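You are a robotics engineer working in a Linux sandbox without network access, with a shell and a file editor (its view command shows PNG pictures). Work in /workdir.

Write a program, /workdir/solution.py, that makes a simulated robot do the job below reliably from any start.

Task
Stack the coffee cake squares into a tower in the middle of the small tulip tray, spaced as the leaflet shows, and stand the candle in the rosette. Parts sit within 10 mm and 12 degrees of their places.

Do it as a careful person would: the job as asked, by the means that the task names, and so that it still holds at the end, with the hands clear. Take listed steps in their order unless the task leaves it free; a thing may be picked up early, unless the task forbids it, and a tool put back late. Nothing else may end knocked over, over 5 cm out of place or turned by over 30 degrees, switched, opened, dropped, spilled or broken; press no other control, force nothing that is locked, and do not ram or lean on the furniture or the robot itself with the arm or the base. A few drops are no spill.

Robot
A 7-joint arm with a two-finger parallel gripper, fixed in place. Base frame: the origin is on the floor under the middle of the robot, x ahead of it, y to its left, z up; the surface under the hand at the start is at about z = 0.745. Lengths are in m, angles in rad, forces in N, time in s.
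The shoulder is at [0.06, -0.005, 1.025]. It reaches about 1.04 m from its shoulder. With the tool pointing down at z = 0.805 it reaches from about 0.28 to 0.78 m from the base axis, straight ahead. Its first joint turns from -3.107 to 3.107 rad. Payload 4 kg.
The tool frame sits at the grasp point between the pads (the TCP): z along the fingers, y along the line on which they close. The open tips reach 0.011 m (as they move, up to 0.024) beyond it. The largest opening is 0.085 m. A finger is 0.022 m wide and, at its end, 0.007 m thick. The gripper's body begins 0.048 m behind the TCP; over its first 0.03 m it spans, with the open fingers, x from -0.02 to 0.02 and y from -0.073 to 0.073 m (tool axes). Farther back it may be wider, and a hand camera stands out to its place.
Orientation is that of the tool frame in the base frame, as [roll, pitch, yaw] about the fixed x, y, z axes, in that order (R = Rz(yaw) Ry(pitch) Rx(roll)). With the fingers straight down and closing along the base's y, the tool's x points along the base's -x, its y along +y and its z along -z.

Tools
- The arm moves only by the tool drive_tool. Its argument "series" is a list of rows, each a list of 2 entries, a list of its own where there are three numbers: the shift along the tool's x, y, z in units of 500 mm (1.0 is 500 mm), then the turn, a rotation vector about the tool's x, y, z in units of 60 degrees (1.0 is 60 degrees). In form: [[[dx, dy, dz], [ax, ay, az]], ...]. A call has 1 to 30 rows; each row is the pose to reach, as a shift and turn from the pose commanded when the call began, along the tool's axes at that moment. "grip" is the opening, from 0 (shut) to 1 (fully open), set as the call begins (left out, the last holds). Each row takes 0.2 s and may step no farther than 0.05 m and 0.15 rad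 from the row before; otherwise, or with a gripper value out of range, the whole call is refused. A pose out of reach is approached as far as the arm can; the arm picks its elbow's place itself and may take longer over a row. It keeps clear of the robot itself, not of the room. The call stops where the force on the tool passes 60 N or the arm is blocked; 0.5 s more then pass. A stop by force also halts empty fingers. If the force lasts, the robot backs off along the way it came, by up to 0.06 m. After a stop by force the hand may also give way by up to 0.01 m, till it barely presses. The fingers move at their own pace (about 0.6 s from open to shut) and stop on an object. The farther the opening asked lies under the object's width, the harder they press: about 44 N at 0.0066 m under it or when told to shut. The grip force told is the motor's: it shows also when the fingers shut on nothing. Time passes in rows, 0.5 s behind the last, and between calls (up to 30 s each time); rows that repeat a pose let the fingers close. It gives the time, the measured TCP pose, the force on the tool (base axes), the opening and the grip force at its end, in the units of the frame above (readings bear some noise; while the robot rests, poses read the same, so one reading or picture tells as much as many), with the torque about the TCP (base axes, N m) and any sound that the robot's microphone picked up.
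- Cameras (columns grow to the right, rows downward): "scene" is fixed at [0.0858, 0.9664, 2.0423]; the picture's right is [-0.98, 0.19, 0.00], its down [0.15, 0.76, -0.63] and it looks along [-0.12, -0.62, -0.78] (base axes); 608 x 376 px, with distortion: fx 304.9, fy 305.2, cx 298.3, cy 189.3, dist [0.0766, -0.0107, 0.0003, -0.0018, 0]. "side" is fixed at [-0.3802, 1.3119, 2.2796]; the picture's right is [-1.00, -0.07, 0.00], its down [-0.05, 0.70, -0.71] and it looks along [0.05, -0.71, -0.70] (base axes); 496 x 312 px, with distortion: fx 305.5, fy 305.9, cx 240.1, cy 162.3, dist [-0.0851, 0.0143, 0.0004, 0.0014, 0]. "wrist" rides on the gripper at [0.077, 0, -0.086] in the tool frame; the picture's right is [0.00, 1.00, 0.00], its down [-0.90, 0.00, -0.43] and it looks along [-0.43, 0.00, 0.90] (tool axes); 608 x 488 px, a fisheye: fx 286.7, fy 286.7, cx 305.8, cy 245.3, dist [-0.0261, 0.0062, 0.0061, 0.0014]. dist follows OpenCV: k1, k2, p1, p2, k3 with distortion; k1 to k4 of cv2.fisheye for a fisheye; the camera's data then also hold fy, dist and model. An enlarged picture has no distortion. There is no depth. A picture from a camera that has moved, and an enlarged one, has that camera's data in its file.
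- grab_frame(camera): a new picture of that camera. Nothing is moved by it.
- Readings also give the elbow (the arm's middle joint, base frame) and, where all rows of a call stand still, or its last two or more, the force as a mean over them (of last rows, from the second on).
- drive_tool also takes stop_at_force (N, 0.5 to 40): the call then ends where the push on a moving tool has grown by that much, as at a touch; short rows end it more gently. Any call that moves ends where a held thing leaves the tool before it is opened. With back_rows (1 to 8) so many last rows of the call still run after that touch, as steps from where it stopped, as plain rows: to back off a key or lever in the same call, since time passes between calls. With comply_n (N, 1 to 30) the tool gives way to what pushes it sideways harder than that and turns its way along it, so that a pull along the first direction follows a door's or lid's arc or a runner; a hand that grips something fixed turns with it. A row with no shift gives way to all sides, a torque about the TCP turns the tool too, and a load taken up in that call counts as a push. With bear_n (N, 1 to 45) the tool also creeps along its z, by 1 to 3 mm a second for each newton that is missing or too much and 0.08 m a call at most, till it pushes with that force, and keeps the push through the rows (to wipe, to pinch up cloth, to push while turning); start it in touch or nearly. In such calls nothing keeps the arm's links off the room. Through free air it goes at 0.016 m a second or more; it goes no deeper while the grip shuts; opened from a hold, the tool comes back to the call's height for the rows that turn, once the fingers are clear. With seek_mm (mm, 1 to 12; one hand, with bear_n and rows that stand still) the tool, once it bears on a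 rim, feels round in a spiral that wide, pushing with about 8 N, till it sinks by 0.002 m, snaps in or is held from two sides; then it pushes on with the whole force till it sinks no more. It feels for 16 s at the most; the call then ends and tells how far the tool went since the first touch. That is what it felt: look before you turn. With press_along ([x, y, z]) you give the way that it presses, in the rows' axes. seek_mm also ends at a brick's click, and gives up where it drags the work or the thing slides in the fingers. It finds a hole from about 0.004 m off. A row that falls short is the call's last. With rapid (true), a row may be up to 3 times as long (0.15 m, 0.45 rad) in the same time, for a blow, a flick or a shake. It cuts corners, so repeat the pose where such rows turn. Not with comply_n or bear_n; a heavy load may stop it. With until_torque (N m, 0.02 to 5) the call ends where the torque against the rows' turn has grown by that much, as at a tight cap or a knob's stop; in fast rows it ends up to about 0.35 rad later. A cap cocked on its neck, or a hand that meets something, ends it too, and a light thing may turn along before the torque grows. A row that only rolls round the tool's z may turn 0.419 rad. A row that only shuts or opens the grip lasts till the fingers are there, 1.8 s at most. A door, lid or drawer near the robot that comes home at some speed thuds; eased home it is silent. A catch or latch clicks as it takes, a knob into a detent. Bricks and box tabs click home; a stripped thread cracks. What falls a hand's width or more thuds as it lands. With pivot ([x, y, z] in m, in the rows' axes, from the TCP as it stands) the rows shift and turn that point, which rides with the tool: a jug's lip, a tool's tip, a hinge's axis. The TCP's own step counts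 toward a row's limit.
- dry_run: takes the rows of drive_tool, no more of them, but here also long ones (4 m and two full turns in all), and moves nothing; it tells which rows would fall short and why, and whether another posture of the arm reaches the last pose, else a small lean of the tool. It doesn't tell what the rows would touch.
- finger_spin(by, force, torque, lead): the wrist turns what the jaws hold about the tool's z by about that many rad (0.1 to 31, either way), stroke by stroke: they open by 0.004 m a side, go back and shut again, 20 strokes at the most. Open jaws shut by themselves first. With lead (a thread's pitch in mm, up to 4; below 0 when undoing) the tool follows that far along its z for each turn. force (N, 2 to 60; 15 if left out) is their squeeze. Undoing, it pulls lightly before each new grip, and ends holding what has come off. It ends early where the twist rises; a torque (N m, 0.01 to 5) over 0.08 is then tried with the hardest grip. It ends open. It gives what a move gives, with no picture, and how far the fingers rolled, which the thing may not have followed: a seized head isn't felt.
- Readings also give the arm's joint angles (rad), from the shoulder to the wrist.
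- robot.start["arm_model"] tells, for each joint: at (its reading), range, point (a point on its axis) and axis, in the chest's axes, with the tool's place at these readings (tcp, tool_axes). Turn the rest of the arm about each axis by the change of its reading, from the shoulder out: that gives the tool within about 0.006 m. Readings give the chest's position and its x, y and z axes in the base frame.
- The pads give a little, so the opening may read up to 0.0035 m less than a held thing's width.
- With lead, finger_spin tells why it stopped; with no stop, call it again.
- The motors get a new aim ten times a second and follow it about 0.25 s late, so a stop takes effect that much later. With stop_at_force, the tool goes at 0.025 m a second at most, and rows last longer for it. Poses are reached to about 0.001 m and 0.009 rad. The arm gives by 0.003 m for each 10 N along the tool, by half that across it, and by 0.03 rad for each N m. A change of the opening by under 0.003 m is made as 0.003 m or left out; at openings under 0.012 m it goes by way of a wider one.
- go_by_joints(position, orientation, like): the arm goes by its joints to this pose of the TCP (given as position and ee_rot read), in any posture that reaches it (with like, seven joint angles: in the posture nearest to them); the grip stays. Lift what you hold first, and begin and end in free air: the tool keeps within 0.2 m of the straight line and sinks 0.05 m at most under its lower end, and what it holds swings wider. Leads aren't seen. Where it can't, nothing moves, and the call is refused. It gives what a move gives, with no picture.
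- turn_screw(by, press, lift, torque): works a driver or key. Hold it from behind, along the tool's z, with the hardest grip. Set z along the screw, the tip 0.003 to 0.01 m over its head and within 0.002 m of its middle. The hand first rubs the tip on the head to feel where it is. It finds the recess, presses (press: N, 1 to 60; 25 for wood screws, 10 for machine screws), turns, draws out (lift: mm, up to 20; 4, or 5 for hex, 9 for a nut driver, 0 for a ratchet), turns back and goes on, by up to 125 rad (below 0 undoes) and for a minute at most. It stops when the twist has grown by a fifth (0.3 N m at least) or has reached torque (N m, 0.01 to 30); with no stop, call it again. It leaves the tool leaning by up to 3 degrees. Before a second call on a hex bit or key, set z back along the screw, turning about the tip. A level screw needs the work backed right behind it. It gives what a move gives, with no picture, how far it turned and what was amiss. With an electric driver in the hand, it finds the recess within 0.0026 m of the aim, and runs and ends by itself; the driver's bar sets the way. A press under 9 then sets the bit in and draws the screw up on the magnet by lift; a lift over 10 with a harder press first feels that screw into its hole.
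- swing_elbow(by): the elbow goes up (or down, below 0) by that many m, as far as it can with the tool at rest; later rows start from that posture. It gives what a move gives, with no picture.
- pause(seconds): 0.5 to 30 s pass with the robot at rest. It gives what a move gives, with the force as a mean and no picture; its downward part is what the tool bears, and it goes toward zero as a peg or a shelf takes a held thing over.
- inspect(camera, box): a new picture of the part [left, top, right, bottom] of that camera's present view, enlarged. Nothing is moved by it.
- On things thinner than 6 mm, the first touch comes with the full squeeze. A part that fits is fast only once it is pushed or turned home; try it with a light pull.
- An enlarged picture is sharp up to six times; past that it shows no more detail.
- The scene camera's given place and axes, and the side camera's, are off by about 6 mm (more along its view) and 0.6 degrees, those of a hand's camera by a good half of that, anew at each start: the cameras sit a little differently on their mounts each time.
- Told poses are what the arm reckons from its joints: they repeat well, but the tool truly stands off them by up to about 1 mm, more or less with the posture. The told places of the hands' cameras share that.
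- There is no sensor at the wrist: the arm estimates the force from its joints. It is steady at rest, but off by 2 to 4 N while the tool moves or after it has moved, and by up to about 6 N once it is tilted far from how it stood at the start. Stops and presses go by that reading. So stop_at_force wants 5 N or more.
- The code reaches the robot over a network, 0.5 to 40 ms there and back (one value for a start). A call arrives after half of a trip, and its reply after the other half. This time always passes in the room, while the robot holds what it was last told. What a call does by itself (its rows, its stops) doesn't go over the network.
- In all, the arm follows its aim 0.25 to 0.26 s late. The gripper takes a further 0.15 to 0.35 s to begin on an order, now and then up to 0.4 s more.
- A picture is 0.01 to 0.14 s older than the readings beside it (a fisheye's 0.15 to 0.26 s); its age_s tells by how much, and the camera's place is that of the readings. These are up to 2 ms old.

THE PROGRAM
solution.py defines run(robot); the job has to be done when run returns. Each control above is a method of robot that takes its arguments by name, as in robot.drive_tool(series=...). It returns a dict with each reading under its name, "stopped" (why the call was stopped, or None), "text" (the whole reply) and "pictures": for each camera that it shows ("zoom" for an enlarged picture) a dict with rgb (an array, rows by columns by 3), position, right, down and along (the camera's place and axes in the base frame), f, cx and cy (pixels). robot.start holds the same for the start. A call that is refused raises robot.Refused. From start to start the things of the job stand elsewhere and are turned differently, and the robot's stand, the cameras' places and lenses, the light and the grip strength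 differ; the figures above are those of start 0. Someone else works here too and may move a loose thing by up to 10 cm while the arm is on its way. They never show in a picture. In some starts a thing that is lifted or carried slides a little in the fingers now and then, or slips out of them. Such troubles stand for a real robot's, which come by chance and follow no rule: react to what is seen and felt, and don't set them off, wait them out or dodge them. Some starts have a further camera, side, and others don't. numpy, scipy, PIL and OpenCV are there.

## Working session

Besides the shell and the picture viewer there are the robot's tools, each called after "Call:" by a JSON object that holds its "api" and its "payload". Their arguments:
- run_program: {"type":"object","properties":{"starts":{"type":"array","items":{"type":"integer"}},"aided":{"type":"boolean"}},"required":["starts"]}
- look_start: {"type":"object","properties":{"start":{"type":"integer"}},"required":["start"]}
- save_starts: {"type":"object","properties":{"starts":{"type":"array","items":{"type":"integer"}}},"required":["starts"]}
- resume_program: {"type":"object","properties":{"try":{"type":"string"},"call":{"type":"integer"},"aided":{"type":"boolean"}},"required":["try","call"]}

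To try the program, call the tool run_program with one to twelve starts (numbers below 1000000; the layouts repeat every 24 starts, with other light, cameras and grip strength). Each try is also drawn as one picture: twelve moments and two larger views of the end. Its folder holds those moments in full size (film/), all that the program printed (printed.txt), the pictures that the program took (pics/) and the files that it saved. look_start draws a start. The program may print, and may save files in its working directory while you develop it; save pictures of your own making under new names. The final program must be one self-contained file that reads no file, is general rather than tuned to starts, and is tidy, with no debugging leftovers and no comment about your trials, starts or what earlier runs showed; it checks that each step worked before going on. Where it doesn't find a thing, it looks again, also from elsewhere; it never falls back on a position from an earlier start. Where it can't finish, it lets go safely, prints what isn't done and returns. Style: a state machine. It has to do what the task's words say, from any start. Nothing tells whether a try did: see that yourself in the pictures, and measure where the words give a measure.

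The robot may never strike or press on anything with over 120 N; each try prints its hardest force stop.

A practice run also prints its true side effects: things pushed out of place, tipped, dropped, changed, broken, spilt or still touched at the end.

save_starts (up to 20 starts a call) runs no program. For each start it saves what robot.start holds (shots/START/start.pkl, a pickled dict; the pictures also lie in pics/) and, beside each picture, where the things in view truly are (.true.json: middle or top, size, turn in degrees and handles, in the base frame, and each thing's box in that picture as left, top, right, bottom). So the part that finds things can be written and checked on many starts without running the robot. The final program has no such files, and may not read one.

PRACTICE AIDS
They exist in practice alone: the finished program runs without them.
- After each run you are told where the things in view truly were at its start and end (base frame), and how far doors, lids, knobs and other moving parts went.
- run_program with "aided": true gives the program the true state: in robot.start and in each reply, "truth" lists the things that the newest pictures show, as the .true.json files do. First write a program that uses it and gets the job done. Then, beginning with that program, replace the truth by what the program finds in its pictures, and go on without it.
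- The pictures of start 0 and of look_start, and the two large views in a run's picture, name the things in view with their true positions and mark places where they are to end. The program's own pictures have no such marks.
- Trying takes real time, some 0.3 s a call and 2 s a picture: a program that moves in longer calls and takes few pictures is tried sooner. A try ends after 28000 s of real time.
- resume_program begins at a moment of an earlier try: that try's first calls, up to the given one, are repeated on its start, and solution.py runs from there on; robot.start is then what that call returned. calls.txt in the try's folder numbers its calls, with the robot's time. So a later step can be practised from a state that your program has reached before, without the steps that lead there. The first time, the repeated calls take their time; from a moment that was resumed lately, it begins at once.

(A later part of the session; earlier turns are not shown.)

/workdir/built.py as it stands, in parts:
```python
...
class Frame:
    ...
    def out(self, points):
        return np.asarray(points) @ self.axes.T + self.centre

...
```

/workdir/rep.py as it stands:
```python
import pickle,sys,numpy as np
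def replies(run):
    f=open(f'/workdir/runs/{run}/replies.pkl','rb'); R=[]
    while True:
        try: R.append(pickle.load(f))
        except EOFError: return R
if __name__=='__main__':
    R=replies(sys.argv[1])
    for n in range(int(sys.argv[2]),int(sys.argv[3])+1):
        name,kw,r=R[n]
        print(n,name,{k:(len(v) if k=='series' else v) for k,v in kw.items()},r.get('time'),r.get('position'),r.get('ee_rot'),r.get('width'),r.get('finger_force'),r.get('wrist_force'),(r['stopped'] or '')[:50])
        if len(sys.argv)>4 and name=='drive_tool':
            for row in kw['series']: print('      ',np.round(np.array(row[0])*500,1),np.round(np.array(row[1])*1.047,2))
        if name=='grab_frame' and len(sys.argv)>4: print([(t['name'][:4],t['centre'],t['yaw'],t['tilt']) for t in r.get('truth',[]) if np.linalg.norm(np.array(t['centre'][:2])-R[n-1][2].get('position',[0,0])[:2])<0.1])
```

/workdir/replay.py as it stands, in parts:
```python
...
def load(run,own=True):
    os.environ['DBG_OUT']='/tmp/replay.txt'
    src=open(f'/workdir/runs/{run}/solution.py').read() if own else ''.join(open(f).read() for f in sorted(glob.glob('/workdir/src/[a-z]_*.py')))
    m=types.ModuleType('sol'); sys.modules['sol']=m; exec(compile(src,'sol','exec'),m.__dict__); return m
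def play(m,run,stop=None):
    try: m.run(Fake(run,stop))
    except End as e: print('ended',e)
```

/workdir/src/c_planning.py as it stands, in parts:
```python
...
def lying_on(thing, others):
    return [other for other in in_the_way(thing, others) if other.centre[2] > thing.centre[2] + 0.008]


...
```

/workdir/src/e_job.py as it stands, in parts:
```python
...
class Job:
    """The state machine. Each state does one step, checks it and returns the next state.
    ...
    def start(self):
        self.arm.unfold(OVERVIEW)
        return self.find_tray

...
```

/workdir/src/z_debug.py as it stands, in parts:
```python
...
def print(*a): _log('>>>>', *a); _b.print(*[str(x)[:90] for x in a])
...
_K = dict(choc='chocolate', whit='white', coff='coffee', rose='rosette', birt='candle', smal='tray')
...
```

```bash
cd /workdir && grep -n "^MOVE\|>>>>" runs/023_start1/out.txt | cut -c1-175 | uniq -f1 | head -70
```

```text
23:MOVE 0 0 ('choco [575 247 772] y0 t0 err [-0.4  1.3 -1.4] y0 (true tilt 0)', 'grasp', [0.0, -0.0, -0.0], 0.062, 'drop', [-0.08, 0.0, 0.0], np.float64(0.01))
41:MOVE 1 1 ('choco [ 652 -288  771] y4 t0 err [ 1.7  0.3 -1.7] y-0 (true tilt 0)', 'grasp', [0.06, -0.0, 0.0], 0.062, 'drop', [-0.08, 0.0, -0.0], np.float64(0.02))
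59:MOVE 2 2 ('choco [ 574 -372  772] y8 t0 err [ 1.6 -0.4 -1.3] y1 (true tilt 0)', 'grasp', [0.13, 0.0, 0.0], 0.062, 'drop', [-0.08, 0.0, -0.0], np.float64(0.03))
77:MOVE 3 3 ('choco [ 654 -370  772] y4 t0 err [ 2.  -0.3 -1.4] y-0 (true tilt 0)', 'grasp', [0.07, 0.0, 0.1], 0.062, 'drop', [-0.08, 0.0, 0.1], np.float64(0.11))
95:MOVE 4 4 ('choco [ 732 -285  771] y7 t0 err [ 2.4  0.5 -1.7] y1 (true tilt 0)', 'grasp', [0.12, 0.0, 0.2], 0.062, 'drop', [-0.08, -0.0, 0.2], np.float64(0.28))
113:MOVE 5 5 ('white [655 164 771] y-1 t0 err [ 0.5  0.3 -2.1] y0 (true tilt 0)', 'grasp', [-0.01, 0.0, 0.0], 0.062, 'drop', [-0.08, -0.0, -0.0], np.float64(0.38))
131:MOVE 6 6 ('white [ 493 -375  772] y-3 t0 err [ 0.9  0.1 -1. ] y-1 (true tilt 0)', 'grasp', [-0.05, 0.0, 0.0], 0.062, 'drop', [-0.08, 0.0, -0.0], np.float64(0.42))
149:MOVE 7 7 ('white [ 490 -292  771] y8 t0 err [ 0.4  1.  -1.8] y-0 (true tilt 0)', 'grasp', [0.14, 0.0, 0.0], 0.062, 'drop', [-1.65, -0.0, -0.0], np.float64(0.44))
167:MOVE 8 8 ('white [494 165 772] y-1 t0 err [-0.6  0.5 -1.1] y1 (true tilt 0)', 'grasp', [1.55, -0.0, 0.0], 0.062, 'drop', [-1.65, 0.0, -0.0], np.float64(0.48))
197:MOVE 9 9 ('coffe [575 164 771] y-6 t0 err [-0.5  0.3 -1.5] y0 (true tilt 0)', 'grasp', [-0.1, 0.0, 0.0], 0.062, 'drop', [-0.08, -0.0, -0.0], np.float64(0.01))
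215:MOVE 10 10 ('coffe [494 247 772] y1 t0 err [-0.7  1.  -1. ] y-0 (true tilt 0)', 'grasp', [0.01, 0.0, 0.0], 0.062, 'drop', [-0.08, 0.0, -0.0], np.float64(0.02))
233:MOVE 11 11 ('coffe [ 571 -290  772] y6 t0 err [ 1.1  0.1 -1.5] y-1 (true tilt 0)', 'grasp', [0.11, -0.0, 0.0], 0.062, 'drop', [-1.65, 0.0, -0.0], np.float64(0.06))
251:MOVE 12 12 ('coffe [736 247 772] y-3 t0 err [ 1.   1.2 -1.3] y-0 (true tilt 0)', 'grasp', [-0.05, 0.0, 0.2], 0.062, 'drop', [-0.08, 0.0, 0.2], np.float64(0.51))
285:MOVE 0 None ('coffe [624 -31 802] y-4 t0 err [ 1.3  0.5 -0.6] y-0 (true tilt 0)', 'grasp', [-0.07, -0.0, 0.0], 0.062, 'drop', [-0.79, 0.0, 0.0], np.float64(0.48))
302:MOVE 0 None ('coffe [619 -98 803] y-4 t0 err [ 0.7  0.2 -0.4] y-0 (true tilt 0)', 'grasp', [-0.07, 0.0, 0.0], 0.062, 'drop', [0.79, -0.0, 0.0], np.float64(0.01))
317:MOVE 0 None ('coffe [555 -89 803] y-4 t0 err [ 0.5 -0.1 -0.1] y-0 (true tilt 0)', 'grasp', [-1.65, 0.0, 0.0], 0.062, 'drop', [0.0, -0.0, 0.0], np.float64(0.05))
332:MOVE 0 None ('coffe [559 -27 803] y-4 t0 err [ 0.7  1.1 -0.5] y1 (true tilt 0)', 'grasp', [-0.07, -0.0, 0.0], 0.062, 'drop', [-0.79, -0.0, -0.0], np.float64(0.01))
349:MOVE 0 0 ('choco [581 -60 764] y-5 t0 err [-8.   1.2 -3.1] y-0 (true tilt 0)', 'grasp', [-0.09, 0.0, -0.0], 0.054, 'drop', [-0.08, 0.0, -0.0], np.float64(0.91))
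352:MOVE 9 9 ('coffe [ 494 -375  774] y45 t0 err [ 1.8 -1.1  0.9] y-0 (true tilt 0)', 'grasp', [-0.79, -0.0, 0.0], 0.062, 'drop', [-0.08, 0.0, 0.0], np.float64(0.0))
370:MOVE 10 10 ('coffe [655 164 773] y0 t0 err [1.8 1.2 0.3] y0 (true tilt 0)', 'grasp', [0.0, -0.0, 0.0], 0.062, 'drop', [-0.08, -0.0, 0.01], np.float64(0.01))
388:MOVE 11 11 ('coffe [494 247 773] y-45 t0 err [0.5 1.8 0.2] y0 (true tilt 0)', 'grasp', [0.79, 0.0, 0.0], 0.062, 'drop', [-1.65, -0.0, 0.0], np.float64(0.05))
408:MOVE 12 12 ('coffe [ 571 -290  773] y44 t0 err [ 2.1 -0.7  0. ] y-1 (true tilt 0)', 'grasp', [-0.8, 0.01, 0.0], 0.062, 'drop', [-0.08, -0.0, 0.0], np.float64(0.36))
442:MOVE 13 13 ('roset [656 247 770] y-6 t0 err [ 0.5  1.4 -2.5] y0 (true tilt 0)', 'grasp', [-0.1, 0.0, -0.0], 0.062, 'drop', [-0.08, 0.0, 0.0], np.float64(0.02))
477:MOVE 14 14 ('candl [ 735 -368  810] y8 t1 err [ 3.  -0.  -0.1] y7 (true tilt 0)', 'grasp', [-3.14, 0.0, -0.42], 0.034, 'drop', [0.91, -0.01, -0.4], np.float64(0.21))
515:MOVE 0 None ('candl [584 -64 908] y-30 t6 err [0.4 0.8 0.1] y7 (true tilt 6)', 'grasp', [0.52, -0.0, -0.3], 0.034, 'drop', [2.24, 0.0, -0.43], np.float64(0.22))
528:>>>> lower: the arm was stopped (stopped in row 2: the force on the tool changed by as much as was asked; the commanded pose now lies on the row's line, as far along as th
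771:MOVE 0 None ('roset [588 -62 836] y-5 t0 err [ 0.2  0.1 -2.5] y-0 (true tilt 0)', 'grasp', [-0.09, 0.0, 0.0], 0.062, 'drop', [-0.79, -0.0, -0.0], np.float64(0.0))
786:MOVE 0 None ('coffe [624 -31 802] y-5 t0 err [ 0.6  1.3 -0.9] y-1 (true tilt 0)', 'grasp', [-0.08, -0.0, 0.0], 0.062, 'drop', [0.79, 0.0, -0.0], np.float64(0.42))
801:MOVE 0 None ('coffe [619 -98 802] y-4 t0 err [ 1.4 -0.3 -1. ] y-0 (true tilt 0)', 'grasp', [-0.07, -0.0, 0.0], 0.062, 'drop', [-0.79, -0.0, 0.0], np.float64(0.01))
818:MOVE 0 None ('coffe [555 -89 801] y-4 t0 err [ 0.4  0.1 -1.8] y-0 (true tilt 0)', 'grasp', [-1.64, -0.0, 0.0], 0.062, 'drop', [0.0, -0.0, 0.0], np.float64(0.05))
835:MOVE 0 None ('coffe [560 -26 802] y-4 t0 err [ 0.6  1.1 -0.8] y1 (true tilt 0)', 'grasp', [-0.07, -0.0, -0.0], 0.062, 'drop', [-0.0, 0.0, -0.0], np.float64(0.01))
852:MOVE 0 0 ('choco [598 -53 764] y3 t0 err [ 9.4  8.3 -2.7] y8 (true tilt 0)', 'grasp', [-1.52, -0.0, 0.7], 0.054, 'drop', [-1.65, -0.0, 0.7], np.float64(4.84))
855:>>>> approach: the chocolate square is not where it was expected
868:MOVE 9 9 ('coffe [ 571 -290  773] y44 t0 err [ 1.8 -0.7  0.3] y-1 (true tilt 0)', 'grasp', [-0.8, 0.0, 0.0], 0.062, 'drop', [-0.08, -0.0, 0.01], np.float64(0.01))
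886:MOVE 10 10 ('coffe [656 164 773] y-0 t1 err [1.7 1.2 0.2] y-0 (true tilt 0)', 'grasp', [-0.0, -0.0, 0.0], 0.062, 'drop', [-0.08, -0.0, 0.01], np.float64(0.01))
904:MOVE 11 11 ('coffe [494 247 773] y-45 t1 err [1.3 1.1 0.1] y0 (true tilt 0)', 'grasp', [0.79, -0.01, 0.0], 0.062, 'drop', [-1.65, 0.0, 0.01], np.float64(0.05))
922:MOVE 12 12 ('coffe [574 164 773] y-0 t0 err [1.4 1.1 0.3] y-0 (true tilt 0)', 'grasp', [-0.01, -0.0, 0.0], 0.062, 'drop', [-0.08, 0.0, 0.0], np.float64(0.41))
958:MOVE 13 13 ('roset [ 493 -375  774] y-45 t0 err [ 1.2 -1.7  0.6] y0 (true tilt 0)', 'grasp', [-0.78, -0.0, 0.0], 0.062, 'drop', [-0.08, -0.0, 0.0], np.float64(0.0))
993:MOVE 14 14 ('candl [ 734 -367  811] y38 t2 err [0.3 2.8 1.2] y1 (true tilt 3)', 'grasp', [-0.52, 0.0, 0.3], 0.034, 'drop', [-0.15, 0.01, 0.26], np.float64(0.39))
1040:>>>> Done: the tower stands and the candle is in the rosette.
```

```bash
cd /workdir && sed -n '477,541p' runs/023_start1/out.txt | grep -v "^      [cwr]" | cut -c1-170; python rep.py 023_start1 715 718 | cut -c1-200
cat > ev.py <<'E'
"""ev.py RUN...: evidence and error of each multi-view sighting."""
import sys,pickle,numpy as np,replay
for run in sys.argv[1:]:
    m=replay.load(run); rows=[]
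    g=m.sight_resting; job=[None]
    u=m.Job.update_things
    def upd(s,v,a):
        job[0]=s; return u(s,v,a)
    m.Job.update_things=upd
    def f(thing,sights):
        r=g(thing,sights); t=r.thing
        T=[x for x in m._R.truth if m._K.get(x['name'][:4])==t.kind]
        c=t.out(m.UP*dict(rosette=.007,candle=-.012).get(t.kind,0))
        e=min([np.linalg.norm((x['centre']-c)[:2]) for x in T],default=np.nan)
        known=any(x is thing for x in job[0].things)
        rows.append((m._R.n,t.kind,known,len(m.lying_on(thing,job[0].things)),r.points,r.support,r.colour,r.sure,e*1e3,np.linalg.norm(t.centre-thing.centre)*1e3))
        return r
    m.sight_resting=f; replay.play(m,run); pickle.dump(rows,open(f'/tmp/ev_{run}.pkl','wb'))
E
(python ev.py 023_start1 023_start12 & python ev.py 023_start2 023_start3 023_start5 023_start6; wait) >/dev/null 2>&1; python - <<'E'
import pickle,glob,numpy as np
R=[r+(f[8:-4],) for f in glob.glob('/tmp/ev_*.pkl') for r in pickle.load(open(f,'rb'))]
for cov in range(0,5):
    X=[r for r in R if r[2] and r[3]==cov and r[1]!='candle']
    if X: 
        A=np.array([r[4:10] for r in X],float); print('covers',cov,len(X),'points',np.percentile(A[:,0],[0,10,50]),'support',np.percentile(A[:,1],[0,10,50]).round(2),'colour',np.percentile(A[:,2],[0,10,50]).round(2),'sure',A[:,3].mean().round(2),'err',np.nanpercentile(A[A[:,3]>0,4],[50,95,100]).round(1))
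for r in R:
    if r[7] and r[8]>3.5: print([round(float(x),2) if isinstance(x,float) else x for x in r])
E
```

```text
MOVE 14 14 ('candl [ 735 -368  810] y8 t1 err [ 3.  -0.  -0.1] y7 (true tilt 0)', 'grasp', [-3.14, 0.0, -0.42], 0.034, 'drop', [0.91, -0.01, -0.4], np.float64(0.21))
[661 842s] approach
     seen candl [ 733 -368  810] y8 t1 err [ 0.8 -0.  -0.3] y7 (true tilt 0) c0.91 s0.97 n54
     seen candl [ 732 -368  810] y8 t1 err [ 0.5 -0.4 -0.5] y7 (true tilt 0) c0.91 s0.91 n54
     seen candl [ 732 -368  811] y8 t1 err [-0.2 -0.3  0.5] y7 (true tilt 0) c0.91 s0.92 n54
[668 852s] grip
     fingers True 0.0101 19.2
[674 859s] carry
[677 869s] lower
     held candl [588 -61 979] y-30 t0 err [2.  2.1 0.5] y7 (true tilt 1) in hand [ 0.7  0.3 10. ] c0.57 s0.86 n33 0.0101 18.8
     tray c0.00 s0.91 n101 [ 1.   1.8 -0.9]
     seen roset [589 -60 838] y-4 t0 err [ 1.3  2.3 -1.4] y1 (true tilt 0) c0.79 s0.97 n57
     held candl [589 -59 929] y-30 t0 err [2.2 3.  1. ] y7 (true tilt 1) in hand [ 1.4 -0.1  9.4] c0.63 s0.87 n33 0.0101 19.2
     tray c0.00 s0.91 n92 [0.7 2.  0.7]
     seen roset [589 -60 839] y-5 t0 err [ 1.3  2.4 -0.4] y-0 (true tilt 0) c0.74 s0.88 n64
[681 874s] release
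     fingers True 0.0236 0.1
[686 880s] check
     tray c0.00 s0.88 n106 [ 0.3  1.7 -0.6]
     seen candl [586 -61 909] y-30 t1 err [1.4 3.1 1.1] y7 (true tilt 6) c0.91 s0.85 n48 misfit 0.26
[687 880s] search [590.1 -60.6 745. ]
   tray tray [590 -61 745] y-4 t0 err [0.3 0.2 0.5] y-0 (true tilt 0)
   missing {}
MOVE 0 None ('candl [584 -64 908] y-30 t6 err [0.4 0.8 0.1] y7 (true tilt 6)', 'grasp', [0.52, -0.0, -0.3], 0.034, 'drop', [2.24, 0.0, -0.43], np.float64(0.22))
[697 898s] approach
     seen candl [584 -64 907] y-30 t6 err [-0.3  0.9 -0.7] y7 (true tilt 6) c0.91 s0.92 n48
     seen candl [583 -64 907] y-30 t6 err [-0.4  0.7 -0.6] y7 (true tilt 6) c0.91 s0.96 n48
     seen candl [584 -64 908] y-30 t6 err [-0.2  0.9  0.5] y7 (true tilt 6) c0.91 s0.94 n48
[705 912s] grip
     fingers True 0.0101 19.2
[711 919s] carry
[713 924s] lower
     held candl [ 734 -368  880] y-22 t1 err [0.1 1.4 0.4] y7 (true tilt 1) in hand [ 0.7 -0.2 10.2] c0.46 s0.88 n33 0.0101 19.4
     held candl [ 734 -367  831] y-22 t1 err [0.3 1.7 0.5] y7 (true tilt 2) in hand [1.4 0.1 9.8] c0.56 s0.88 n33 0.0101 19.2
     !! call 717 drive_tool stopped in row 2: the force on the tool changed by as much a [] 0.0101 19.4 [2.9, -1.1, 1.5]
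     last evidence c0.56 s0.88 n33
>>>> lower: the arm was stopped (stopped in row 2: the force on the tool changed by as much as was asked; the commanded pose now lies on the row's line, as far along as t
[717 929s] search [ 733.5 -366.3  834.3]
     held candl [ 588 -260  920] y-44 t26 err [0.2 0.9 1.1] y12 (true tilt 27) in hand [1.2 0.1 9.9] c0.88 s0.90 n33 0.0101 19.0
     held candl [ 626 -282  960] y-40 t26 err [0.8 0.8 1.3] y12 (true tilt 27) in hand [1.  0.1 9.5] c0.91 s0.91 n33 0.0101 19.5
     held candl [ 605 -323  921] y-42 t25 err [ 0.9 -0.5  1. ] y11 (true tilt 27) in hand [ 1.6 -0.2  9.6] c0.53 s0.77 n33 0.0101 19.2
     held candl [ 566 -302  961] y-38 t26 err [0.2 0.2 0.8] y12 (true tilt 27) in hand [ 1.2 -0.3  9.6] c0.73 s0.92 n33 0.0101 19.3
   missing {}
[725 944s] carry
[727 948s] lower
     held candl [ 734 -368  880] y38 t0 err [-0.7  0.1  0.9] y7 (true tilt 0) in hand [ 1.6 -0.2  9.1] c0.46 s0.79 n33 0.0101 19.0
     held candl [ 734 -368  830] y38 t0 err [-1.9 -0.5  1.4] y7 (true tilt 1) in hand [ 2.4 -0.2  9. ] c0.51 s0.92 n33 0.0101 18.8
     !! call 731 drive_tool stopped in row 2: the force on the tool changed by as much a [] 0.0101 18.6 [1.4, -1.5, 1.6]
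     last evidence c0.51 s0.92 n33
>>>> lower: the arm was stopped (stopped in row 2: the force on the tool changed by as much as was asked; the commanded pose now lies on the row's line, as far along as t
715 drive_tool {'series': 4, 'stop_at_force': 7.0} 927.3 [0.7324, -0.3648, 0.84] [-3.138, 0.44, 2.236] 0.0101 19.2 [2.5, -1.3, 1.1] 
716 grab_frame {'camera': 'wrist'} None None None None None None 
717 drive_tool {'series': 3, 'stop_at_force': 7.0} 928.9 [0.7335, -0.3663, 0.8343] [3.14, 0.444, 2.234] 0.0101 19.4 [2.9, -1.1, 1.5] stopped in row 2: the force on the tool changed by
718 drive_tool {'series': 14} 932.3 [0.5887, -0.262, 0.9297] [3.14, -0.054, 1.8] 0.0101 19.0 [1.2, -0.5, 0.5] 
covers 0 76 points [150.  164.  211.5] support [0.22 0.89 0.93] colour [0.   0.59 0.73] sure 0.99 err [0.9 1.6 2.2]
covers 1 103 points [ 94.   96.2 108. ] support [0.83 0.88 0.95] colour [0.27 0.53 0.68] sure 1.0 err [0.9 1.9 2.4]
covers 2 62 points [77.  80.  84.5] support [0.78 0.84 0.92] colour [0.27 0.44 0.83] sure 1.0 err [1.2 2.4 2.7]
covers 4 5 points [12. 12. 13.] support [0.51 0.53 0.62] colour [0.42 0.46 0.76] sure 0.4 err [1.2 1.7 1.7]
```

```bash
cd /workdir && cat > carry.py <<'E'
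import sys,numpy as np
from rep import replies
tot=0
for run in sys.argv[1:]:
    R=replies(run); hold=None; n_left=0; seq=[]
    for n,(name,kw,r) in enumerate(R):
        if name=='drive_tool' and 'grip' in kw:
            hold='settle' if 38<kw['grip']*85<46 else None; continue
        if 'width' not in r or hold is None: continue
        if hold=='settle':
            if name=='pause': w=r['width']; continue
            hold=w; tot+=1
        if r['stopped'] and 'left' in r['stopped']: n_left+=1; seq.append('%.1f>%.1f/%.1f'%(hold*1e3,r['width']*1e3,r['finger_force']))
        if abs(r['width']-hold)>0.0009 or r['finger_force']>4.5 or r['finger_force']<0.4: print('  ',run,n,name,hold,r['width'],r['finger_force'],(r['stopped'] or '')[:45])
    print(run,'left',n_left,*seq)
print(tot)
E
python carry.py 018_start0 019_start{4,10,12,15} 023_start{12,1,2,3,5,6} | cut -c1-200
```

```text
018_start0 left 1 44.9>44.9/1.6
019_start4 left 1 44.6>44.6/1.7
019_start10 left 1 44.7>44.7/1.2
   019_start12 378 drive_tool 0.0456 0.0408 0.0 stopped in row 5: the held thing left the too
   019_start12 379 pause 0.0456 0.044 0.1 
   019_start12 380 pause 0.0456 0.044 0.0 
   019_start12 381 pause 0.0456 0.044 0.0 
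   019_start12 383 drive_tool 0.0456 0.044 0.1 
   019_start12 385 drive_tool 0.0456 0.044 0.0 
   019_start12 387 drive_tool 0.0456 0.044 0.0 
   019_start12 389 drive_tool 0.0456 0.044 0.0 
   019_start12 390 drive_tool 0.0456 0.044 0.1 
   019_start12 392 drive_tool 0.0456 0.044 0.1 
   019_start12 393 drive_tool 0.0456 0.044 0.0 
019_start12 left 2 44.9>44.4/2.1 45.6>40.8/0.0
019_start15 left 3 45.1>45.1/0.4 44.9>44.9/1.9 45.1>45.1/0.9
023_start12 left 3 45.6>45.6/1.5 45.2>45.2/1.7 45.6>45.6/1.0
023_start1 left 7 44.5>44.5/1.9 44.5>44.5/1.9 44.5>44.5/1.2 45.2>45.2/1.7 44.8>44.8/1.8 44.5>44.5/1.4 44.8>44.5/0.9
023_start2 left 0
   023_start3 143 pause 0.0452 0.0452 0.3 
023_start3 left 3 45.2>45.2/0.9 44.9>44.9/1.7 45.2>45.2/0.9
023_start5 left 5 44.8>44.8/1.7 45.1>45.1/1.2 44.8>44.8/1.7 44.8>44.8/1.3 44.8>44.8/2.0
023_start6 left 1 43.5>43.5/2.4
173
```

```bash
cd /workdir && cat > solution.py <<'E'
import numpy as np
from scipy.spatial.transform import Rotation as Ro
def run(robot):
    still=[[[0,0,0],[0,0,0]]]
    f=open('out.txt','w'); st=[robot.pause(seconds=0.5)]
    def go(mm):
        st[0]=r=robot.drive_tool(series=still,grip=mm/85); return r
    def s(r): return '%.1f/%.1f'%(r['width']*1e3,r['finger_force'])
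    def hold(mm):
        a=s(go(mm)); rs=[robot.pause(seconds=0.5) for _ in range(4)]
        return '[%s: %s -> %.1f/%.1f]'%(mm,a,rs[-1]['width']*1e3,np.mean([r['finger_force'] for r in rs[1:]]))
    def move(p,yaw):
        r=st[0]; R=Ro.from_euler('xyz',r['ee_rot']); d=R.inv().apply(np.array(p)-r['position'])
        w=(R.inv()*Ro.from_euler('xyz',[np.pi,0,np.radians(yaw)])).as_rotvec(); n=int(np.linalg.norm(d)/0.03)+2
        st[0]=robot.drive_tool(series=[[(d*min(k/n,1)/0.5).tolist(),(w*min(k/n,1)/1.0472).tolist()] for k in range(1,n+3)])
    for (x,y,yaw),mm in zip([(0.575,0.246,0),(0.495,0.246,1),(0.495,0.164,-1),(0.575,0.164,-6),(0.655,0.164,-1),(0.495,-0.284,7),(0.575,-0.284,5)],[43,42.2,41.4,40.6,39.8,39.2,38.6]):
        p=st[0]['position']; move([p[0],p[1],0.86],0); move([x,y,0.86],yaw); move([x,y,0.793],yaw)
        go(47.6); a=hold(44.4); go(52); b=hold(mm); go(52); go(47.6); c=hold(44.4); go(52); go(46); d=hold(42.8); go(62)
        print(x,y,a,b,c,d,file=f,flush=True)
    p=st[0]['position']; move([p[0],p[1],0.9],0)
E
```

```text
(no output)
```

Call:
{"api": "resume_program", "payload": {"try": "019_start4", "call": 41}}

```text
start 4: the program ran to its end; ended at 326 s after 212 calls; force stops 0; side effects: tower white3 broken; tower coffee12 broken; picture: runs/024_start4/film.png
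truly, at the start (base frame, m): small tulip tray middle [0.578, -0.061, 0.761], turned -88.0 degrees; chocolate-topped cake square middle [0.655, -0.284, 0.773], turned -88.0 degrees; white-iced cake square middle [0.495, -0.366, 0.773], turned -94.0 degrees; white-iced cake square middle [0.655, 0.164, 0.773], turned -91.0 degrees; white-iced cake square middle [0.495, -0.284, 0.773], turned -83.0 degrees; chocolate-topped cake square middle [0.575, -0.366, 0.773], turned -84.0 degrees; chocolate-topped cake square middle [0.735, -0.284, 0.773], turned -85.0 degrees; white-iced cake square middle [0.495, 0.164, 0.773], turned -91.0 degrees; chocolate-topped cake square middle [0.575, 0.246, 0.773], turned -90.0 degrees; chocolate-topped cake square middle [0.655, -0.366, 0.773], turned -88.0 degrees; coffee-iced cake square middle [0.575, 0.164, 0.773], turned -96.0 degrees; coffee-iced cake square middle [0.495, 0.246, 0.773], turned -89.0 degrees; coffee-iced cake square middle [0.735, 0.246, 0.773], turned -93.0 degrees; coffee-iced cake square middle [0.575, -0.284, 0.773], turned -85.0 degrees; rosette cake square middle [0.648, 0.268, 0.78], turned 157.0 degrees; candle board middle [0.615, -0.325, 0.759], turned -90.0 degrees
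truly, at the end (base frame, m): small tulip tray middle [0.578, -0.061, 0.761], turned -88.0 degrees; chocolate-topped cake square middle [0.655, -0.284, 0.773], turned -88.0 degrees; white-iced cake square middle [0.495, -0.366, 0.773], turned -94.0 degrees; white-iced cake square middle [0.655, 0.164, 0.773], turned -91.0 degrees; white-iced cake square middle [0.496, -0.284, 0.773], turned -83.0 degrees; chocolate-topped cake square middle [0.575, -0.366, 0.773], turned -84.0 degrees; chocolate-topped cake square middle [0.735, -0.284, 0.773], turned -85.0 degrees; white-iced cake square middle [0.496, 0.164, 0.773], turned -91.0 degrees; chocolate-topped cake square middle [0.576, 0.246, 0.773], turned -90.0 degrees; chocolate-topped cake square middle [0.655, -0.366, 0.773], turned -88.0 degrees; coffee-iced cake square middle [0.576, 0.162, 0.773], turned -96.0 degrees; coffee-iced cake square middle [0.496, 0.246, 0.773], turned -89.0 degrees; coffee-iced cake square middle [0.735, 0.246, 0.773], turned -93.0 degrees; coffee-iced cake square middle [0.576, -0.284, 0.773], turned -85.0 degrees; rosette cake square middle [0.648, 0.268, 0.78], turned 157.0 degrees; birthday candle middle [0.735, -0.366, 0.798], turned -90.0 degrees
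```

```bash
cd /workdir && cat runs/$(ls runs | tail -1)/out.txt
```

```text
0.575 0.246 [44.4: 51.8/2.0 -> 45.4/1.7] [43: 43.9/2.9 -> 43.9/3.2] [44.4: 43.2/3.5 -> 43.2/3.9] [42.8: 44.3/0.0 -> 43.6/1.3]
0.495 0.246 [44.4: 43.6/2.7 -> 43.9/3.6] [42.2: 44.6/16.2 -> 42.1/4.8] [44.4: 45.7/1.1 -> 45.4/0.9] [42.8: 42.8/3.5 -> 42.8/3.4]
0.495 0.164 [44.4: 44.6/1.9 -> 44.6/2.2] [41.4: 42.5/3.1 -> 42.5/2.0] [44.4: 44.6/0.8 -> 44.6/1.0] [42.8: 43.2/1.5 -> 43.2/1.8]
0.575 0.164 [44.4: 44.6/2.0 -> 44.6/2.1] [40.6: 42.1/8.5 -> 41.8/1.1] [44.4: 43.2/1.9 -> 43.2/1.8] [42.8: 42.5/2.2 -> 42.5/2.6]
0.655 0.164 [44.4: 43.6/3.3 -> 43.6/3.3] [39.8: 41.8/6.6 -> 41.8/6.2] [44.4: 45.7/5.2 -> 44.6/2.0] [42.8: 42.5/3.8 -> 42.8/4.4]
0.495 -0.284 [44.4: 43.6/3.2 -> 43.6/3.5] [39.2: 40.0/8.8 -> 39.6/2.9] [44.4: 44.6/0.0 -> 44.6/0.2] [42.8: 43.2/0.9 -> 43.2/1.2]
0.575 -0.284 [44.4: 44.6/1.9 -> 44.6/2.5] [38.6: 40.0/10.4 -> 38.5/5.5] [44.4: 43.9/0.0 -> 43.9/0.1] [42.8: 43.2/0.2 -> 43.6/1.0]
```

```bash
cd /workdir && cat > solution.py <<'E'
import numpy as np, pickle
from scipy.spatial.transform import Rotation as Ro
def run(robot):
    still=[[[0,0,0],[0,0,0]]]; rng=np.random.default_rng(0); log=[]
    st=[robot.go_by_joints(position=[0.5,0,1.05],orientation=[np.pi,0,0],like=[0,0.4,0,1.4,0,1.1,0])]
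    cakes=[t for t in robot.start['truth'] if 'square' in t['name'] and t['centre'][0]<0.68]
    def go(mm):
        st[0]=r=robot.drive_tool(series=still,grip=mm/85); return r
    def move(p,yaw):
        r=st[0]; R=Ro.from_euler('xyz',r['ee_rot']); d=R.inv().apply(np.array(p)-r['position'])
        w=(R.inv()*Ro.from_euler('xyz',[np.pi,0,np.radians(yaw)])).as_rotvec(); n=int(max(np.linalg.norm(d)/0.035,np.linalg.norm(w)/0.1))+1
        st[0]=robot.drive_tool(series=[[(d*min(k/n,1)/0.5).tolist(),(w*min(k/n,1)/1.0472).tolist()] for k in range(1,n+2)])
    def truth(p):
        T=robot.grab_frame(camera='wrist')['truth']; t=min((t for t in T if 'square' in t['name']),key=lambda t:np.linalg.norm(np.array(t['centre'][:2])-p))
        return t['centre'][0],t['centre'][1],(t['yaw']+45)%90-45
    go(62)
    for i,c in enumerate(sorted(cakes,key=lambda t:t['centre'][1])):
        x,y=c['centre'][:2]; p=st[0]['position']; move([p[0],p[1],0.87],0); move([x,y,0.87],0); robot.pause(seconds=3)
        x,y,yaw=truth([x,y]); move([x,y,0.83],yaw); x,y,yaw=truth([x,y]); move([x,y,0.793],yaw)
        for steps in ([49.4,46.2],[46.2],[46.2],[49.4,46.2],[48.6,45.4],[45.4],[45.4],[48.6,45.4],[47.6,44.4],[44.4]):
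            move([x,y+rng.uniform(-0.001,0.001),0.793],yaw+rng.uniform(-1,1))
            for mm in steps[:-1]: go(mm)
            t=st[0]['time']; rs=[go(steps[-1])]+[robot.pause(seconds=0.5) for _ in range(3)]
            log.append((i,tuple(steps),rs[0]['time']-t,[(r['width']*1e3,r['finger_force']) for r in rs])); go(62)
        pickle.dump(log,open('log.pkl','wb'))
    p=st[0]['position']; move([p[0],p[1],0.9],0)
E
cat > gl.py <<'E'
import sys,pickle,numpy as np
for run in sys.argv[1:]:
    L=pickle.load(open(f'runs/{run}/log.pkl','rb')); print('==',run)
    for s in dict.fromkeys(l[1] for l in L):
        X=[l for l in L if l[1]==s]; A=np.array([l[3] for l in X])
        odd=(np.ptp(A[:,:,0],axis=1)>1.0)|(A[:,:,1].max(1)>5)
        F=A[:,1:,1].mean(1)
        print(s,len(X),'odd',odd.sum(),'long',sum(l[2]>1.55 for l in X),'open',np.percentile(A[:,-1,0],[0,50,100]).round(1),'force',np.percentile(F,[0,10,50,100]).round(1))
        for l,o in zip(X,odd):
            if o: print('      ',l[0],' '.join('%.1f/%.1f'%x for x in l[3]))
E
```

```text
(no output)
```

Call:
{"api": "run_program", "payload": {"starts": [3,4], "aided": true}}

```text
start 3: the program ran to its end; ended at 951 s after 867 calls; force stops 0; side effects: tower coffee10 broken; picture: runs/025_start3/film.png
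truly, at the start (base frame, m): small tulip tray middle [0.576, 0.036, 0.761], turned -87.0 degrees; chocolate-topped cake square middle [0.652, -0.191, 0.773], turned -88.0 degrees; white-iced cake square middle [0.492, -0.273, 0.773], turned -94.0 degrees; white-iced cake square middle [0.649, 0.263, 0.773], turned -93.0 degrees; white-iced cake square middle [0.492, -0.191, 0.773], turned -83.0 degrees; chocolate-topped cake square middle [0.572, -0.273, 0.773], turned -84.0 degrees; chocolate-topped cake square middle [0.732, -0.191, 0.773], turned -85.0 degrees; white-iced cake square middle [0.489, 0.269, 0.773], turned -94.0 degrees; chocolate-topped cake square middle [0.572, 0.348, 0.773], turned -92.0 degrees; chocolate-topped cake square middle [0.652, -0.273, 0.773], turned -88.0 degrees; coffee-iced cake square middle [0.569, 0.266, 0.773], turned -99.0 degrees; coffee-iced cake square middle [0.492, 0.351, 0.773], turned -92.0 degrees; coffee-iced cake square middle [0.732, 0.341, 0.773], turned -96.0 degrees; coffee-iced cake square middle [0.572, -0.191, 0.773], turned -85.0 degrees; rosette cake square middle [0.652, 0.345, 0.78], turned -98.0 degrees; birthday candle middle [0.732, -0.273, 0.798], turned -90.0 degrees
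truly, at the end (base frame, m): small tulip tray middle [0.576, 0.036, 0.761], turned -87.0 degrees; chocolate-topped cake square middle [0.651, -0.19, 0.773], turned -88.0 degrees; white-iced cake square middle [0.492, -0.274, 0.773], turned -94.0 degrees; white-iced cake square middle [0.648, 0.264, 0.773], turned -93.0 degrees; white-iced cake square middle [0.492, -0.19, 0.773], turned -83.0 degrees; chocolate-topped cake square middle [0.572, -0.272, 0.773], turned -84.0 degrees; chocolate-topped cake square middle [0.732, -0.191, 0.773], turned -85.0 degrees; white-iced cake square middle [0.523, 0.288, 0.779], turned 101.0 degrees; chocolate-topped cake square middle [0.575, 0.349, 0.773], turned -92.0 degrees; chocolate-topped cake square middle [0.652, -0.274, 0.773], turned -89.0 degrees; coffee-iced cake square middle [0.571, 0.266, 0.773], turned -99.0 degrees; coffee-iced cake square middle [0.483, 0.37, 0.771], turned -86.0 degrees; coffee-iced cake square middle [0.732, 0.342, 0.773], turned -96.0 degrees; coffee-iced cake square middle [0.571, -0.19, 0.773], turned -86.0 degrees; rosette cake square middle [0.654, 0.345, 0.78], turned -98.0 degrees; birthday candle middle [0.732, -0.273, 0.798], turned -90.0 degrees

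start 4: the program ran to its end; ended at 972 s after 867 calls; force stops 0; side effects: tower coffee12 broken; picture: runs/025_start4/film.png
truly, at the start (base frame, m): small tulip tray middle [0.578, -0.061, 0.761], turned -88.0 degrees; chocolate-topped cake square middle [0.655, -0.284, 0.773], turned -88.0 degrees; white-iced cake square middle [0.495, -0.366, 0.773], turned -94.0 degrees; white-iced cake square middle [0.655, 0.164, 0.773], turned -91.0 degrees; white-iced cake square middle [0.495, -0.284, 0.773], turned -83.0 degrees; chocolate-topped cake square middle [0.575, -0.366, 0.773], turned -84.0 degrees; chocolate-topped cake square middle [0.735, -0.284, 0.773], turned -85.0 degrees; white-iced cake square middle [0.495, 0.164, 0.773], turned -91.0 degrees; chocolate-topped cake square middle [0.575, 0.246, 0.773], turned -90.0 degrees; chocolate-topped cake square middle [0.655, -0.366, 0.773], turned -88.0 degrees; coffee-iced cake square middle [0.575, 0.164, 0.773], turned -96.0 degrees; coffee-iced cake square middle [0.495, 0.246, 0.773], turned -89.0 degrees; coffee-iced cake square middle [0.735, 0.246, 0.773], turned -93.0 degrees; coffee-iced cake square middle [0.575, -0.284, 0.773], turned -85.0 degrees; rosette cake square middle [0.648, 0.268, 0.78], turned 157.0 degrees; candle board middle [0.615, -0.325, 0.759], turned -90.0 degrees
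truly, at the end (base frame, m): small tulip tray middle [0.578, -0.061, 0.761], turned -88.0 degrees; chocolate-topped cake square middle [0.655, -0.282, 0.773], turned -88.0 degrees; white-iced cake square middle [0.494, -0.365, 0.773], turned -94.0 degrees; white-iced cake square middle [0.655, 0.164, 0.773], turned -91.0 degrees; white-iced cake square middle [0.497, -0.282, 0.773], turned -82.0 degrees; chocolate-topped cake square middle [0.604, -0.321, 0.772], turned -87.0 degrees; chocolate-topped cake square middle [0.735, -0.283, 0.773], turned -85.0 degrees; white-iced cake square middle [0.495, 0.164, 0.773], turned -92.0 degrees; chocolate-topped cake square middle [0.577, 0.247, 0.773], turned -90.0 degrees; chocolate-topped cake square middle [0.657, -0.368, 0.773], turned -84.0 degrees; coffee-iced cake square middle [0.576, 0.164, 0.773], turned -95.0 degrees; coffee-iced cake square middle [0.495, 0.247, 0.773], turned -88.0 degrees; coffee-iced cake square middle [0.735, 0.246, 0.773], turned -93.0 degrees; coffee-iced cake square middle [0.576, -0.266, 0.773], turned -86.0 degrees; rosette cake square middle [0.647, 0.269, 0.78], turned 158.0 degrees; long cake board middle [0.615, 0.205, 0.75], turned -90.0 degrees
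```

```bash
cd /workdir; python gl.py $(ls runs | tail -2)
```

```text
== 025_start3
(49.4, 46.2) 24 odd 3 long 1 open [44.  46.4 47.3] force [0.  0.4 0.9 2.4]
       2 44.0/2.7 46.7/1.4 46.4/1.6 46.4/0.4
       3 39.6/7.3 46.7/0.9 46.7/1.1 46.7/0.8
       10 39.6/8.1 47.6/0.7 47.6/0.8 47.3/0.6
(46.2,) 24 odd 3 long 4 open [44.  46.6 47.3] force [0.  0.4 1.  2.3]
       0 55.9/0.1 47.3/0.6 47.3/1.0 47.3/0.7
       2 39.6/7.6 47.3/1.2 47.3/0.5 47.3/1.1
       5 47.6/0.2 46.4/1.5 46.4/1.1 46.4/1.2
(48.6, 45.4) 24 odd 3 long 0 open [44.4 46.1 46.1] force [0.  0.9 1.1 2.3]
       4 43.5/3.3 46.4/1.0 46.7/4.2 45.6/1.7
       9 44.4/0.1 46.1/1.0 46.1/0.8 46.1/1.4
       9 38.8/9.7 46.7/0.3 46.4/1.3 46.1/1.2
(45.4,) 24 odd 9 long 12 open [44.4 46.1 46.4] force [0.1 0.5 1.  1.7]
       0 49.6/2.7 46.1/1.3 46.1/0.9 46.1/1.2
       1 46.7/3.9 45.6/0.4 45.6/1.5 45.6/0.6
       4 55.3/0.1 46.1/1.0 46.1/0.6 46.1/0.7
       5 46.7/1.7 44.4/1.7 44.4/1.6 44.4/1.9
       6 50.8/2.6 46.1/0.8 46.1/1.1 46.1/1.0
       6 49.1/0.0 46.4/1.5 46.4/0.9 46.4/0.8
       7 49.6/2.8 46.1/0.8 46.1/0.9 46.1/1.3
       10 38.8/8.3 46.4/0.4 46.4/1.3 46.4/0.9
       11 46.1/0.4 54.1/0.1 45.6/0.9 45.6/1.0
(47.6, 44.4) 12 odd 4 long 3 open [44.9 45.2 45.6] force [0.  0.5 1.2 1.9]
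       0 47.3/0.2 45.2/1.4 45.2/1.2 45.2/1.4
       4 43.2/9.7 45.2/0.1 45.2/0.3 45.6/0.9
       6 48.5/0.1 45.2/0.7 45.2/1.3 45.2/1.0
       11 44.0/6.5 45.2/1.1 45.2/0.6 45.2/0.8
(44.4,) 12 odd 1 long 0 open [44.9 44.9 45.2] force [0.1 0.9 1.3 1.8]
       0 43.5/6.2 46.1/0.1 44.9/1.8 45.2/0.9
== 025_start4
(49.4, 46.2) 24 odd 3 long 1 open [45.4 46.4 61.2] force [ 0.5  0.9  1.5 20.1]
       5 49.7/15.7 50.0/16.1 50.4/15.1 50.4/15.3
       5 61.2/20.4 61.2/20.6 61.2/20.0 61.2/19.7
       10 40.3/0.0 47.9/0.1 45.7/1.7 45.7/1.1
(46.2,) 24 odd 2 long 1 open [45.4 46.4 63.7] force [ 0.7  0.8  1.1 21.2]
       5 63.7/19.9 63.7/19.2 63.7/19.0 63.4/19.1
       5 63.7/21.1 63.7/21.0 63.7/21.4 63.7/21.1
(48.6, 45.4) 24 odd 3 long 1 open [44.3 45.4 59.8] force [ 0.2  1.3  2.1 22.3]
       2 39.2/10.7 46.8/1.4 47.2/6.4 45.7/1.4
       5 59.8/21.0 59.8/20.6 59.8/20.8 59.8/20.1
       5 57.2/22.1 57.2/22.0 57.2/22.5 57.2/22.4
(45.4,) 24 odd 2 long 2 open [44.6 45.4 58.3] force [ 0.2  1.3  1.8 22. ]
       5 58.3/21.1 58.3/21.1 58.3/21.4 58.3/21.3
       5 58.0/21.7 58.0/22.3 58.0/21.8 58.0/21.8
(47.6, 44.4) 12 odd 2 long 3 open [43.2 43.8 56.5] force [ 0.4  1.4  3.4 21.9]
       5 56.5/22.0 56.5/22.1 56.5/21.6 56.5/22.0
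       11 46.4/0.6 43.9/3.2 43.9/2.3 43.9/2.9
(44.4,) 12 odd 2 long 3 open [43.6 44.3 58.7] force [ 1.   2.   2.6 21.3]
       4 46.1/0.7 40.7/20.8 45.4/1.2 45.4/0.8
       5 58.7/22.0 58.7/21.2 58.7/21.3 58.7/21.5
```

```bash
cd /workdir && python - <<'E'
import pickle,numpy as np
for run in ('025_start3','025_start4'):
    L=pickle.load(open(f'runs/{run}/log.pkl','rb'))
    for i in range(12):
        print(run[-1],i,' '.join('%.1f/%.1f%s'%(l[3][-1][0],np.mean([x[1] for x in l[3][1:]]),'*' if np.ptp([x[0] for x in l[3]])>1 or max(x[1] for x in l[3])>5 else ' ') for l in L if l[0]==i))
E
```

```text
3 0 46.4/0.6  46.7/0.7  47.3/0.8* 46.4/0.7  45.6/1.3  46.1/1.2  46.1/1.1* 45.6/1.1  45.2/1.3* 45.2/0.9*
3 1 46.7/0.9  46.7/0.5  46.4/1.1  46.7/0.3  46.1/1.1  45.6/0.8* 46.1/1.1  44.4/1.8  45.2/1.2  44.9/1.8 
3 2 46.4/1.1* 46.7/1.1  47.3/0.9* 46.4/1.2  46.1/1.0  45.6/1.3  46.1/1.1  44.4/1.7  45.2/1.4  44.9/1.7 
3 3 46.7/0.9* 44.9/1.6  44.9/1.5  46.4/0.8  46.1/1.0  46.1/1.0  45.6/1.4  46.1/1.2  44.9/1.6  45.2/1.4 
3 4 46.4/0.9  46.7/1.0  44.9/1.6  45.2/1.2  45.6/1.0  46.1/1.2  46.1/0.8* 45.6/2.3* 45.6/0.4* 44.9/1.4 
3 5 46.4/0.7  46.7/0.3  46.4/1.3* 46.7/0.4  46.1/1.0  44.4/1.7* 45.6/1.2  46.1/1.0  44.9/1.5  45.2/1.1 
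3 6 46.4/1.2  46.7/0.8  45.2/1.5  46.4/1.0  46.1/1.2  46.1/1.0* 46.4/1.1* 45.6/1.2  45.2/1.0* 44.9/1.5 
3 7 44.9/1.6  45.2/1.5  46.4/0.8  46.7/0.6  46.1/1.0  46.1/1.0* 45.6/1.0  46.1/1.1  44.9/1.9  45.2/1.3 
3 8 47.3/1.9  46.7/0.0  46.7/0.0  46.7/0.0  46.1/0.1  46.1/0.1  46.1/0.1  46.1/0.0  44.9/0.0  44.9/0.1 
3 9 46.4/1.1  46.7/0.5  44.0/2.3  45.2/1.6  46.1/1.1* 45.6/1.2  46.1/1.2  46.1/0.9* 44.9/1.1  45.2/0.9 
3 10 46.4/1.4  46.7/1.1  44.9/2.0  47.3/0.7* 46.1/1.2  46.1/0.5  46.4/0.9* 45.6/1.1  45.2/1.0  44.9/1.4 
3 11 44.0/2.4  45.2/1.2  46.4/1.0  46.4/0.5  46.1/1.0  46.1/0.8  45.6/0.7* 46.1/1.3  45.2/0.8* 44.9/1.1 
4 0 46.4/1.1  45.4/1.8  46.4/1.0  45.4/1.9  45.7/1.7  45.7/2.2  45.7/1.8  45.4/1.7  43.6/3.3  45.4/2.3 
4 1 46.4/2.4  49.7/0.8  49.0/3.5  50.0/0.5  49.3/0.8  48.2/0.2  47.5/3.7  49.0/0.2  47.2/0.4  47.5/1.0 
4 2 45.4/2.1  46.4/1.0  46.8/1.0  45.4/1.6  45.7/3.1* 45.4/2.3  45.4/1.6  44.6/2.2  43.2/3.8  44.3/3.0 
4 3 46.4/1.4  46.8/1.0  45.4/1.6  46.4/1.3  46.1/1.3  44.6/2.0  45.4/1.8  45.4/2.2  43.2/3.7  44.6/2.0 
4 4 45.4/1.5  46.8/0.7  45.4/2.0  46.4/1.0  46.1/1.5  44.6/1.8  45.4/2.1  44.6/2.1  43.2/3.8  45.4/7.6*
4 5 50.4/15.5* 63.4/19.1* 63.7/21.2* 61.2/20.1* 59.8/20.5* 58.3/21.3* 58.0/22.0* 57.2/22.3* 56.5/21.9* 58.7/21.3*
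4 6 45.4/2.2  46.8/1.3  45.4/1.8  46.4/0.9  46.1/1.3  45.4/1.8  45.7/1.3  44.3/2.4  43.6/3.1  43.9/2.8 
4 7 45.4/1.9  46.4/1.0  46.8/1.0  45.4/2.0  44.6/2.0  45.4/1.5  45.7/1.7  44.6/2.3  43.9/3.6  43.9/2.7 
4 8 46.4/1.3  46.8/1.0  45.4/1.5  46.4/1.1  44.6/2.1  44.6/2.2  45.4/2.1  45.4/2.2  43.9/2.9  43.9/2.5 
4 9 45.4/1.7  46.4/1.2  45.4/2.0  46.4/0.6  45.4/2.0  45.7/1.2  45.4/1.6  44.6/2.1  44.3/1.3  44.3/2.0 
4 10 46.4/1.2  45.4/1.7  46.4/0.7  45.7/1.0* 44.6/2.3  45.4/1.6  45.7/1.6  44.3/2.5  43.6/3.6  43.6/3.4 
4 11 45.4/2.0  46.4/1.0  46.8/1.0  45.4/1.8  45.4/1.7  44.6/1.8  45.4/2.1  44.6/2.3  43.9/2.8* 43.9/2.5 
```

View /workdir/runs/025_start3/film.png

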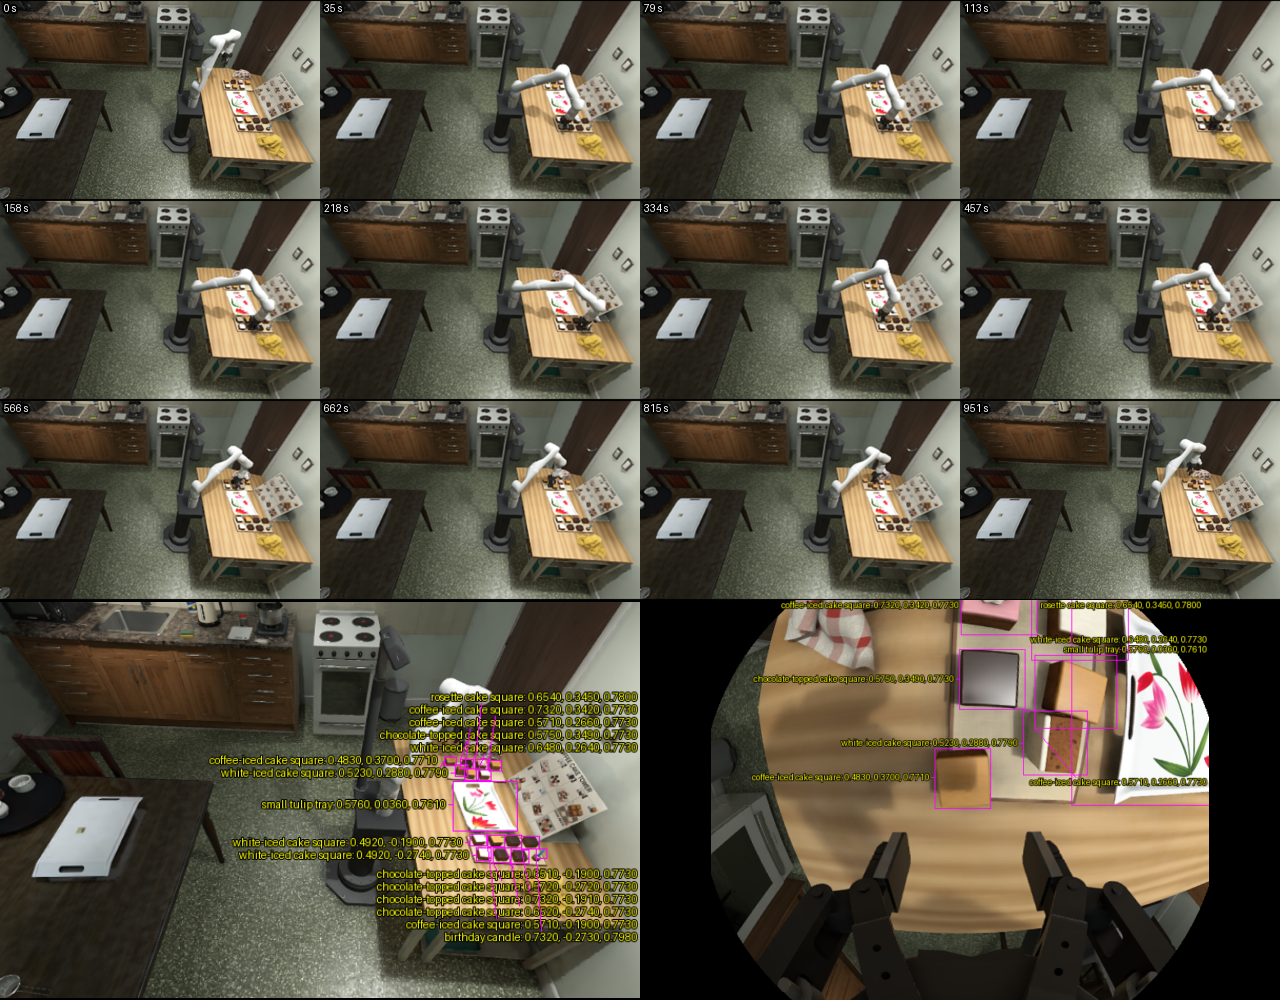

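```bash
cd /workdir && python - <<'E'
import glob,cv2,numpy as np
F=sorted(glob.glob('runs/025_start3/pics/*_wrist.png')); print(len(F),[f[-13:-10] for f in F])
I=[cv2.imread(f)[20:330,100:500] for f in F[-8:]]
cv2.imwrite('v/x.png',np.vstack([np.hstack(I[:4]),np.hstack(I[4:])]))
E
```

```text
25 ['000', '008', '010', '095', '097', '177', '179', '256', '258', '333', '335', '409', '411', '485', '487', '559', '561', '634', '636', '708', '710', '782', '784', '856', '858']
```

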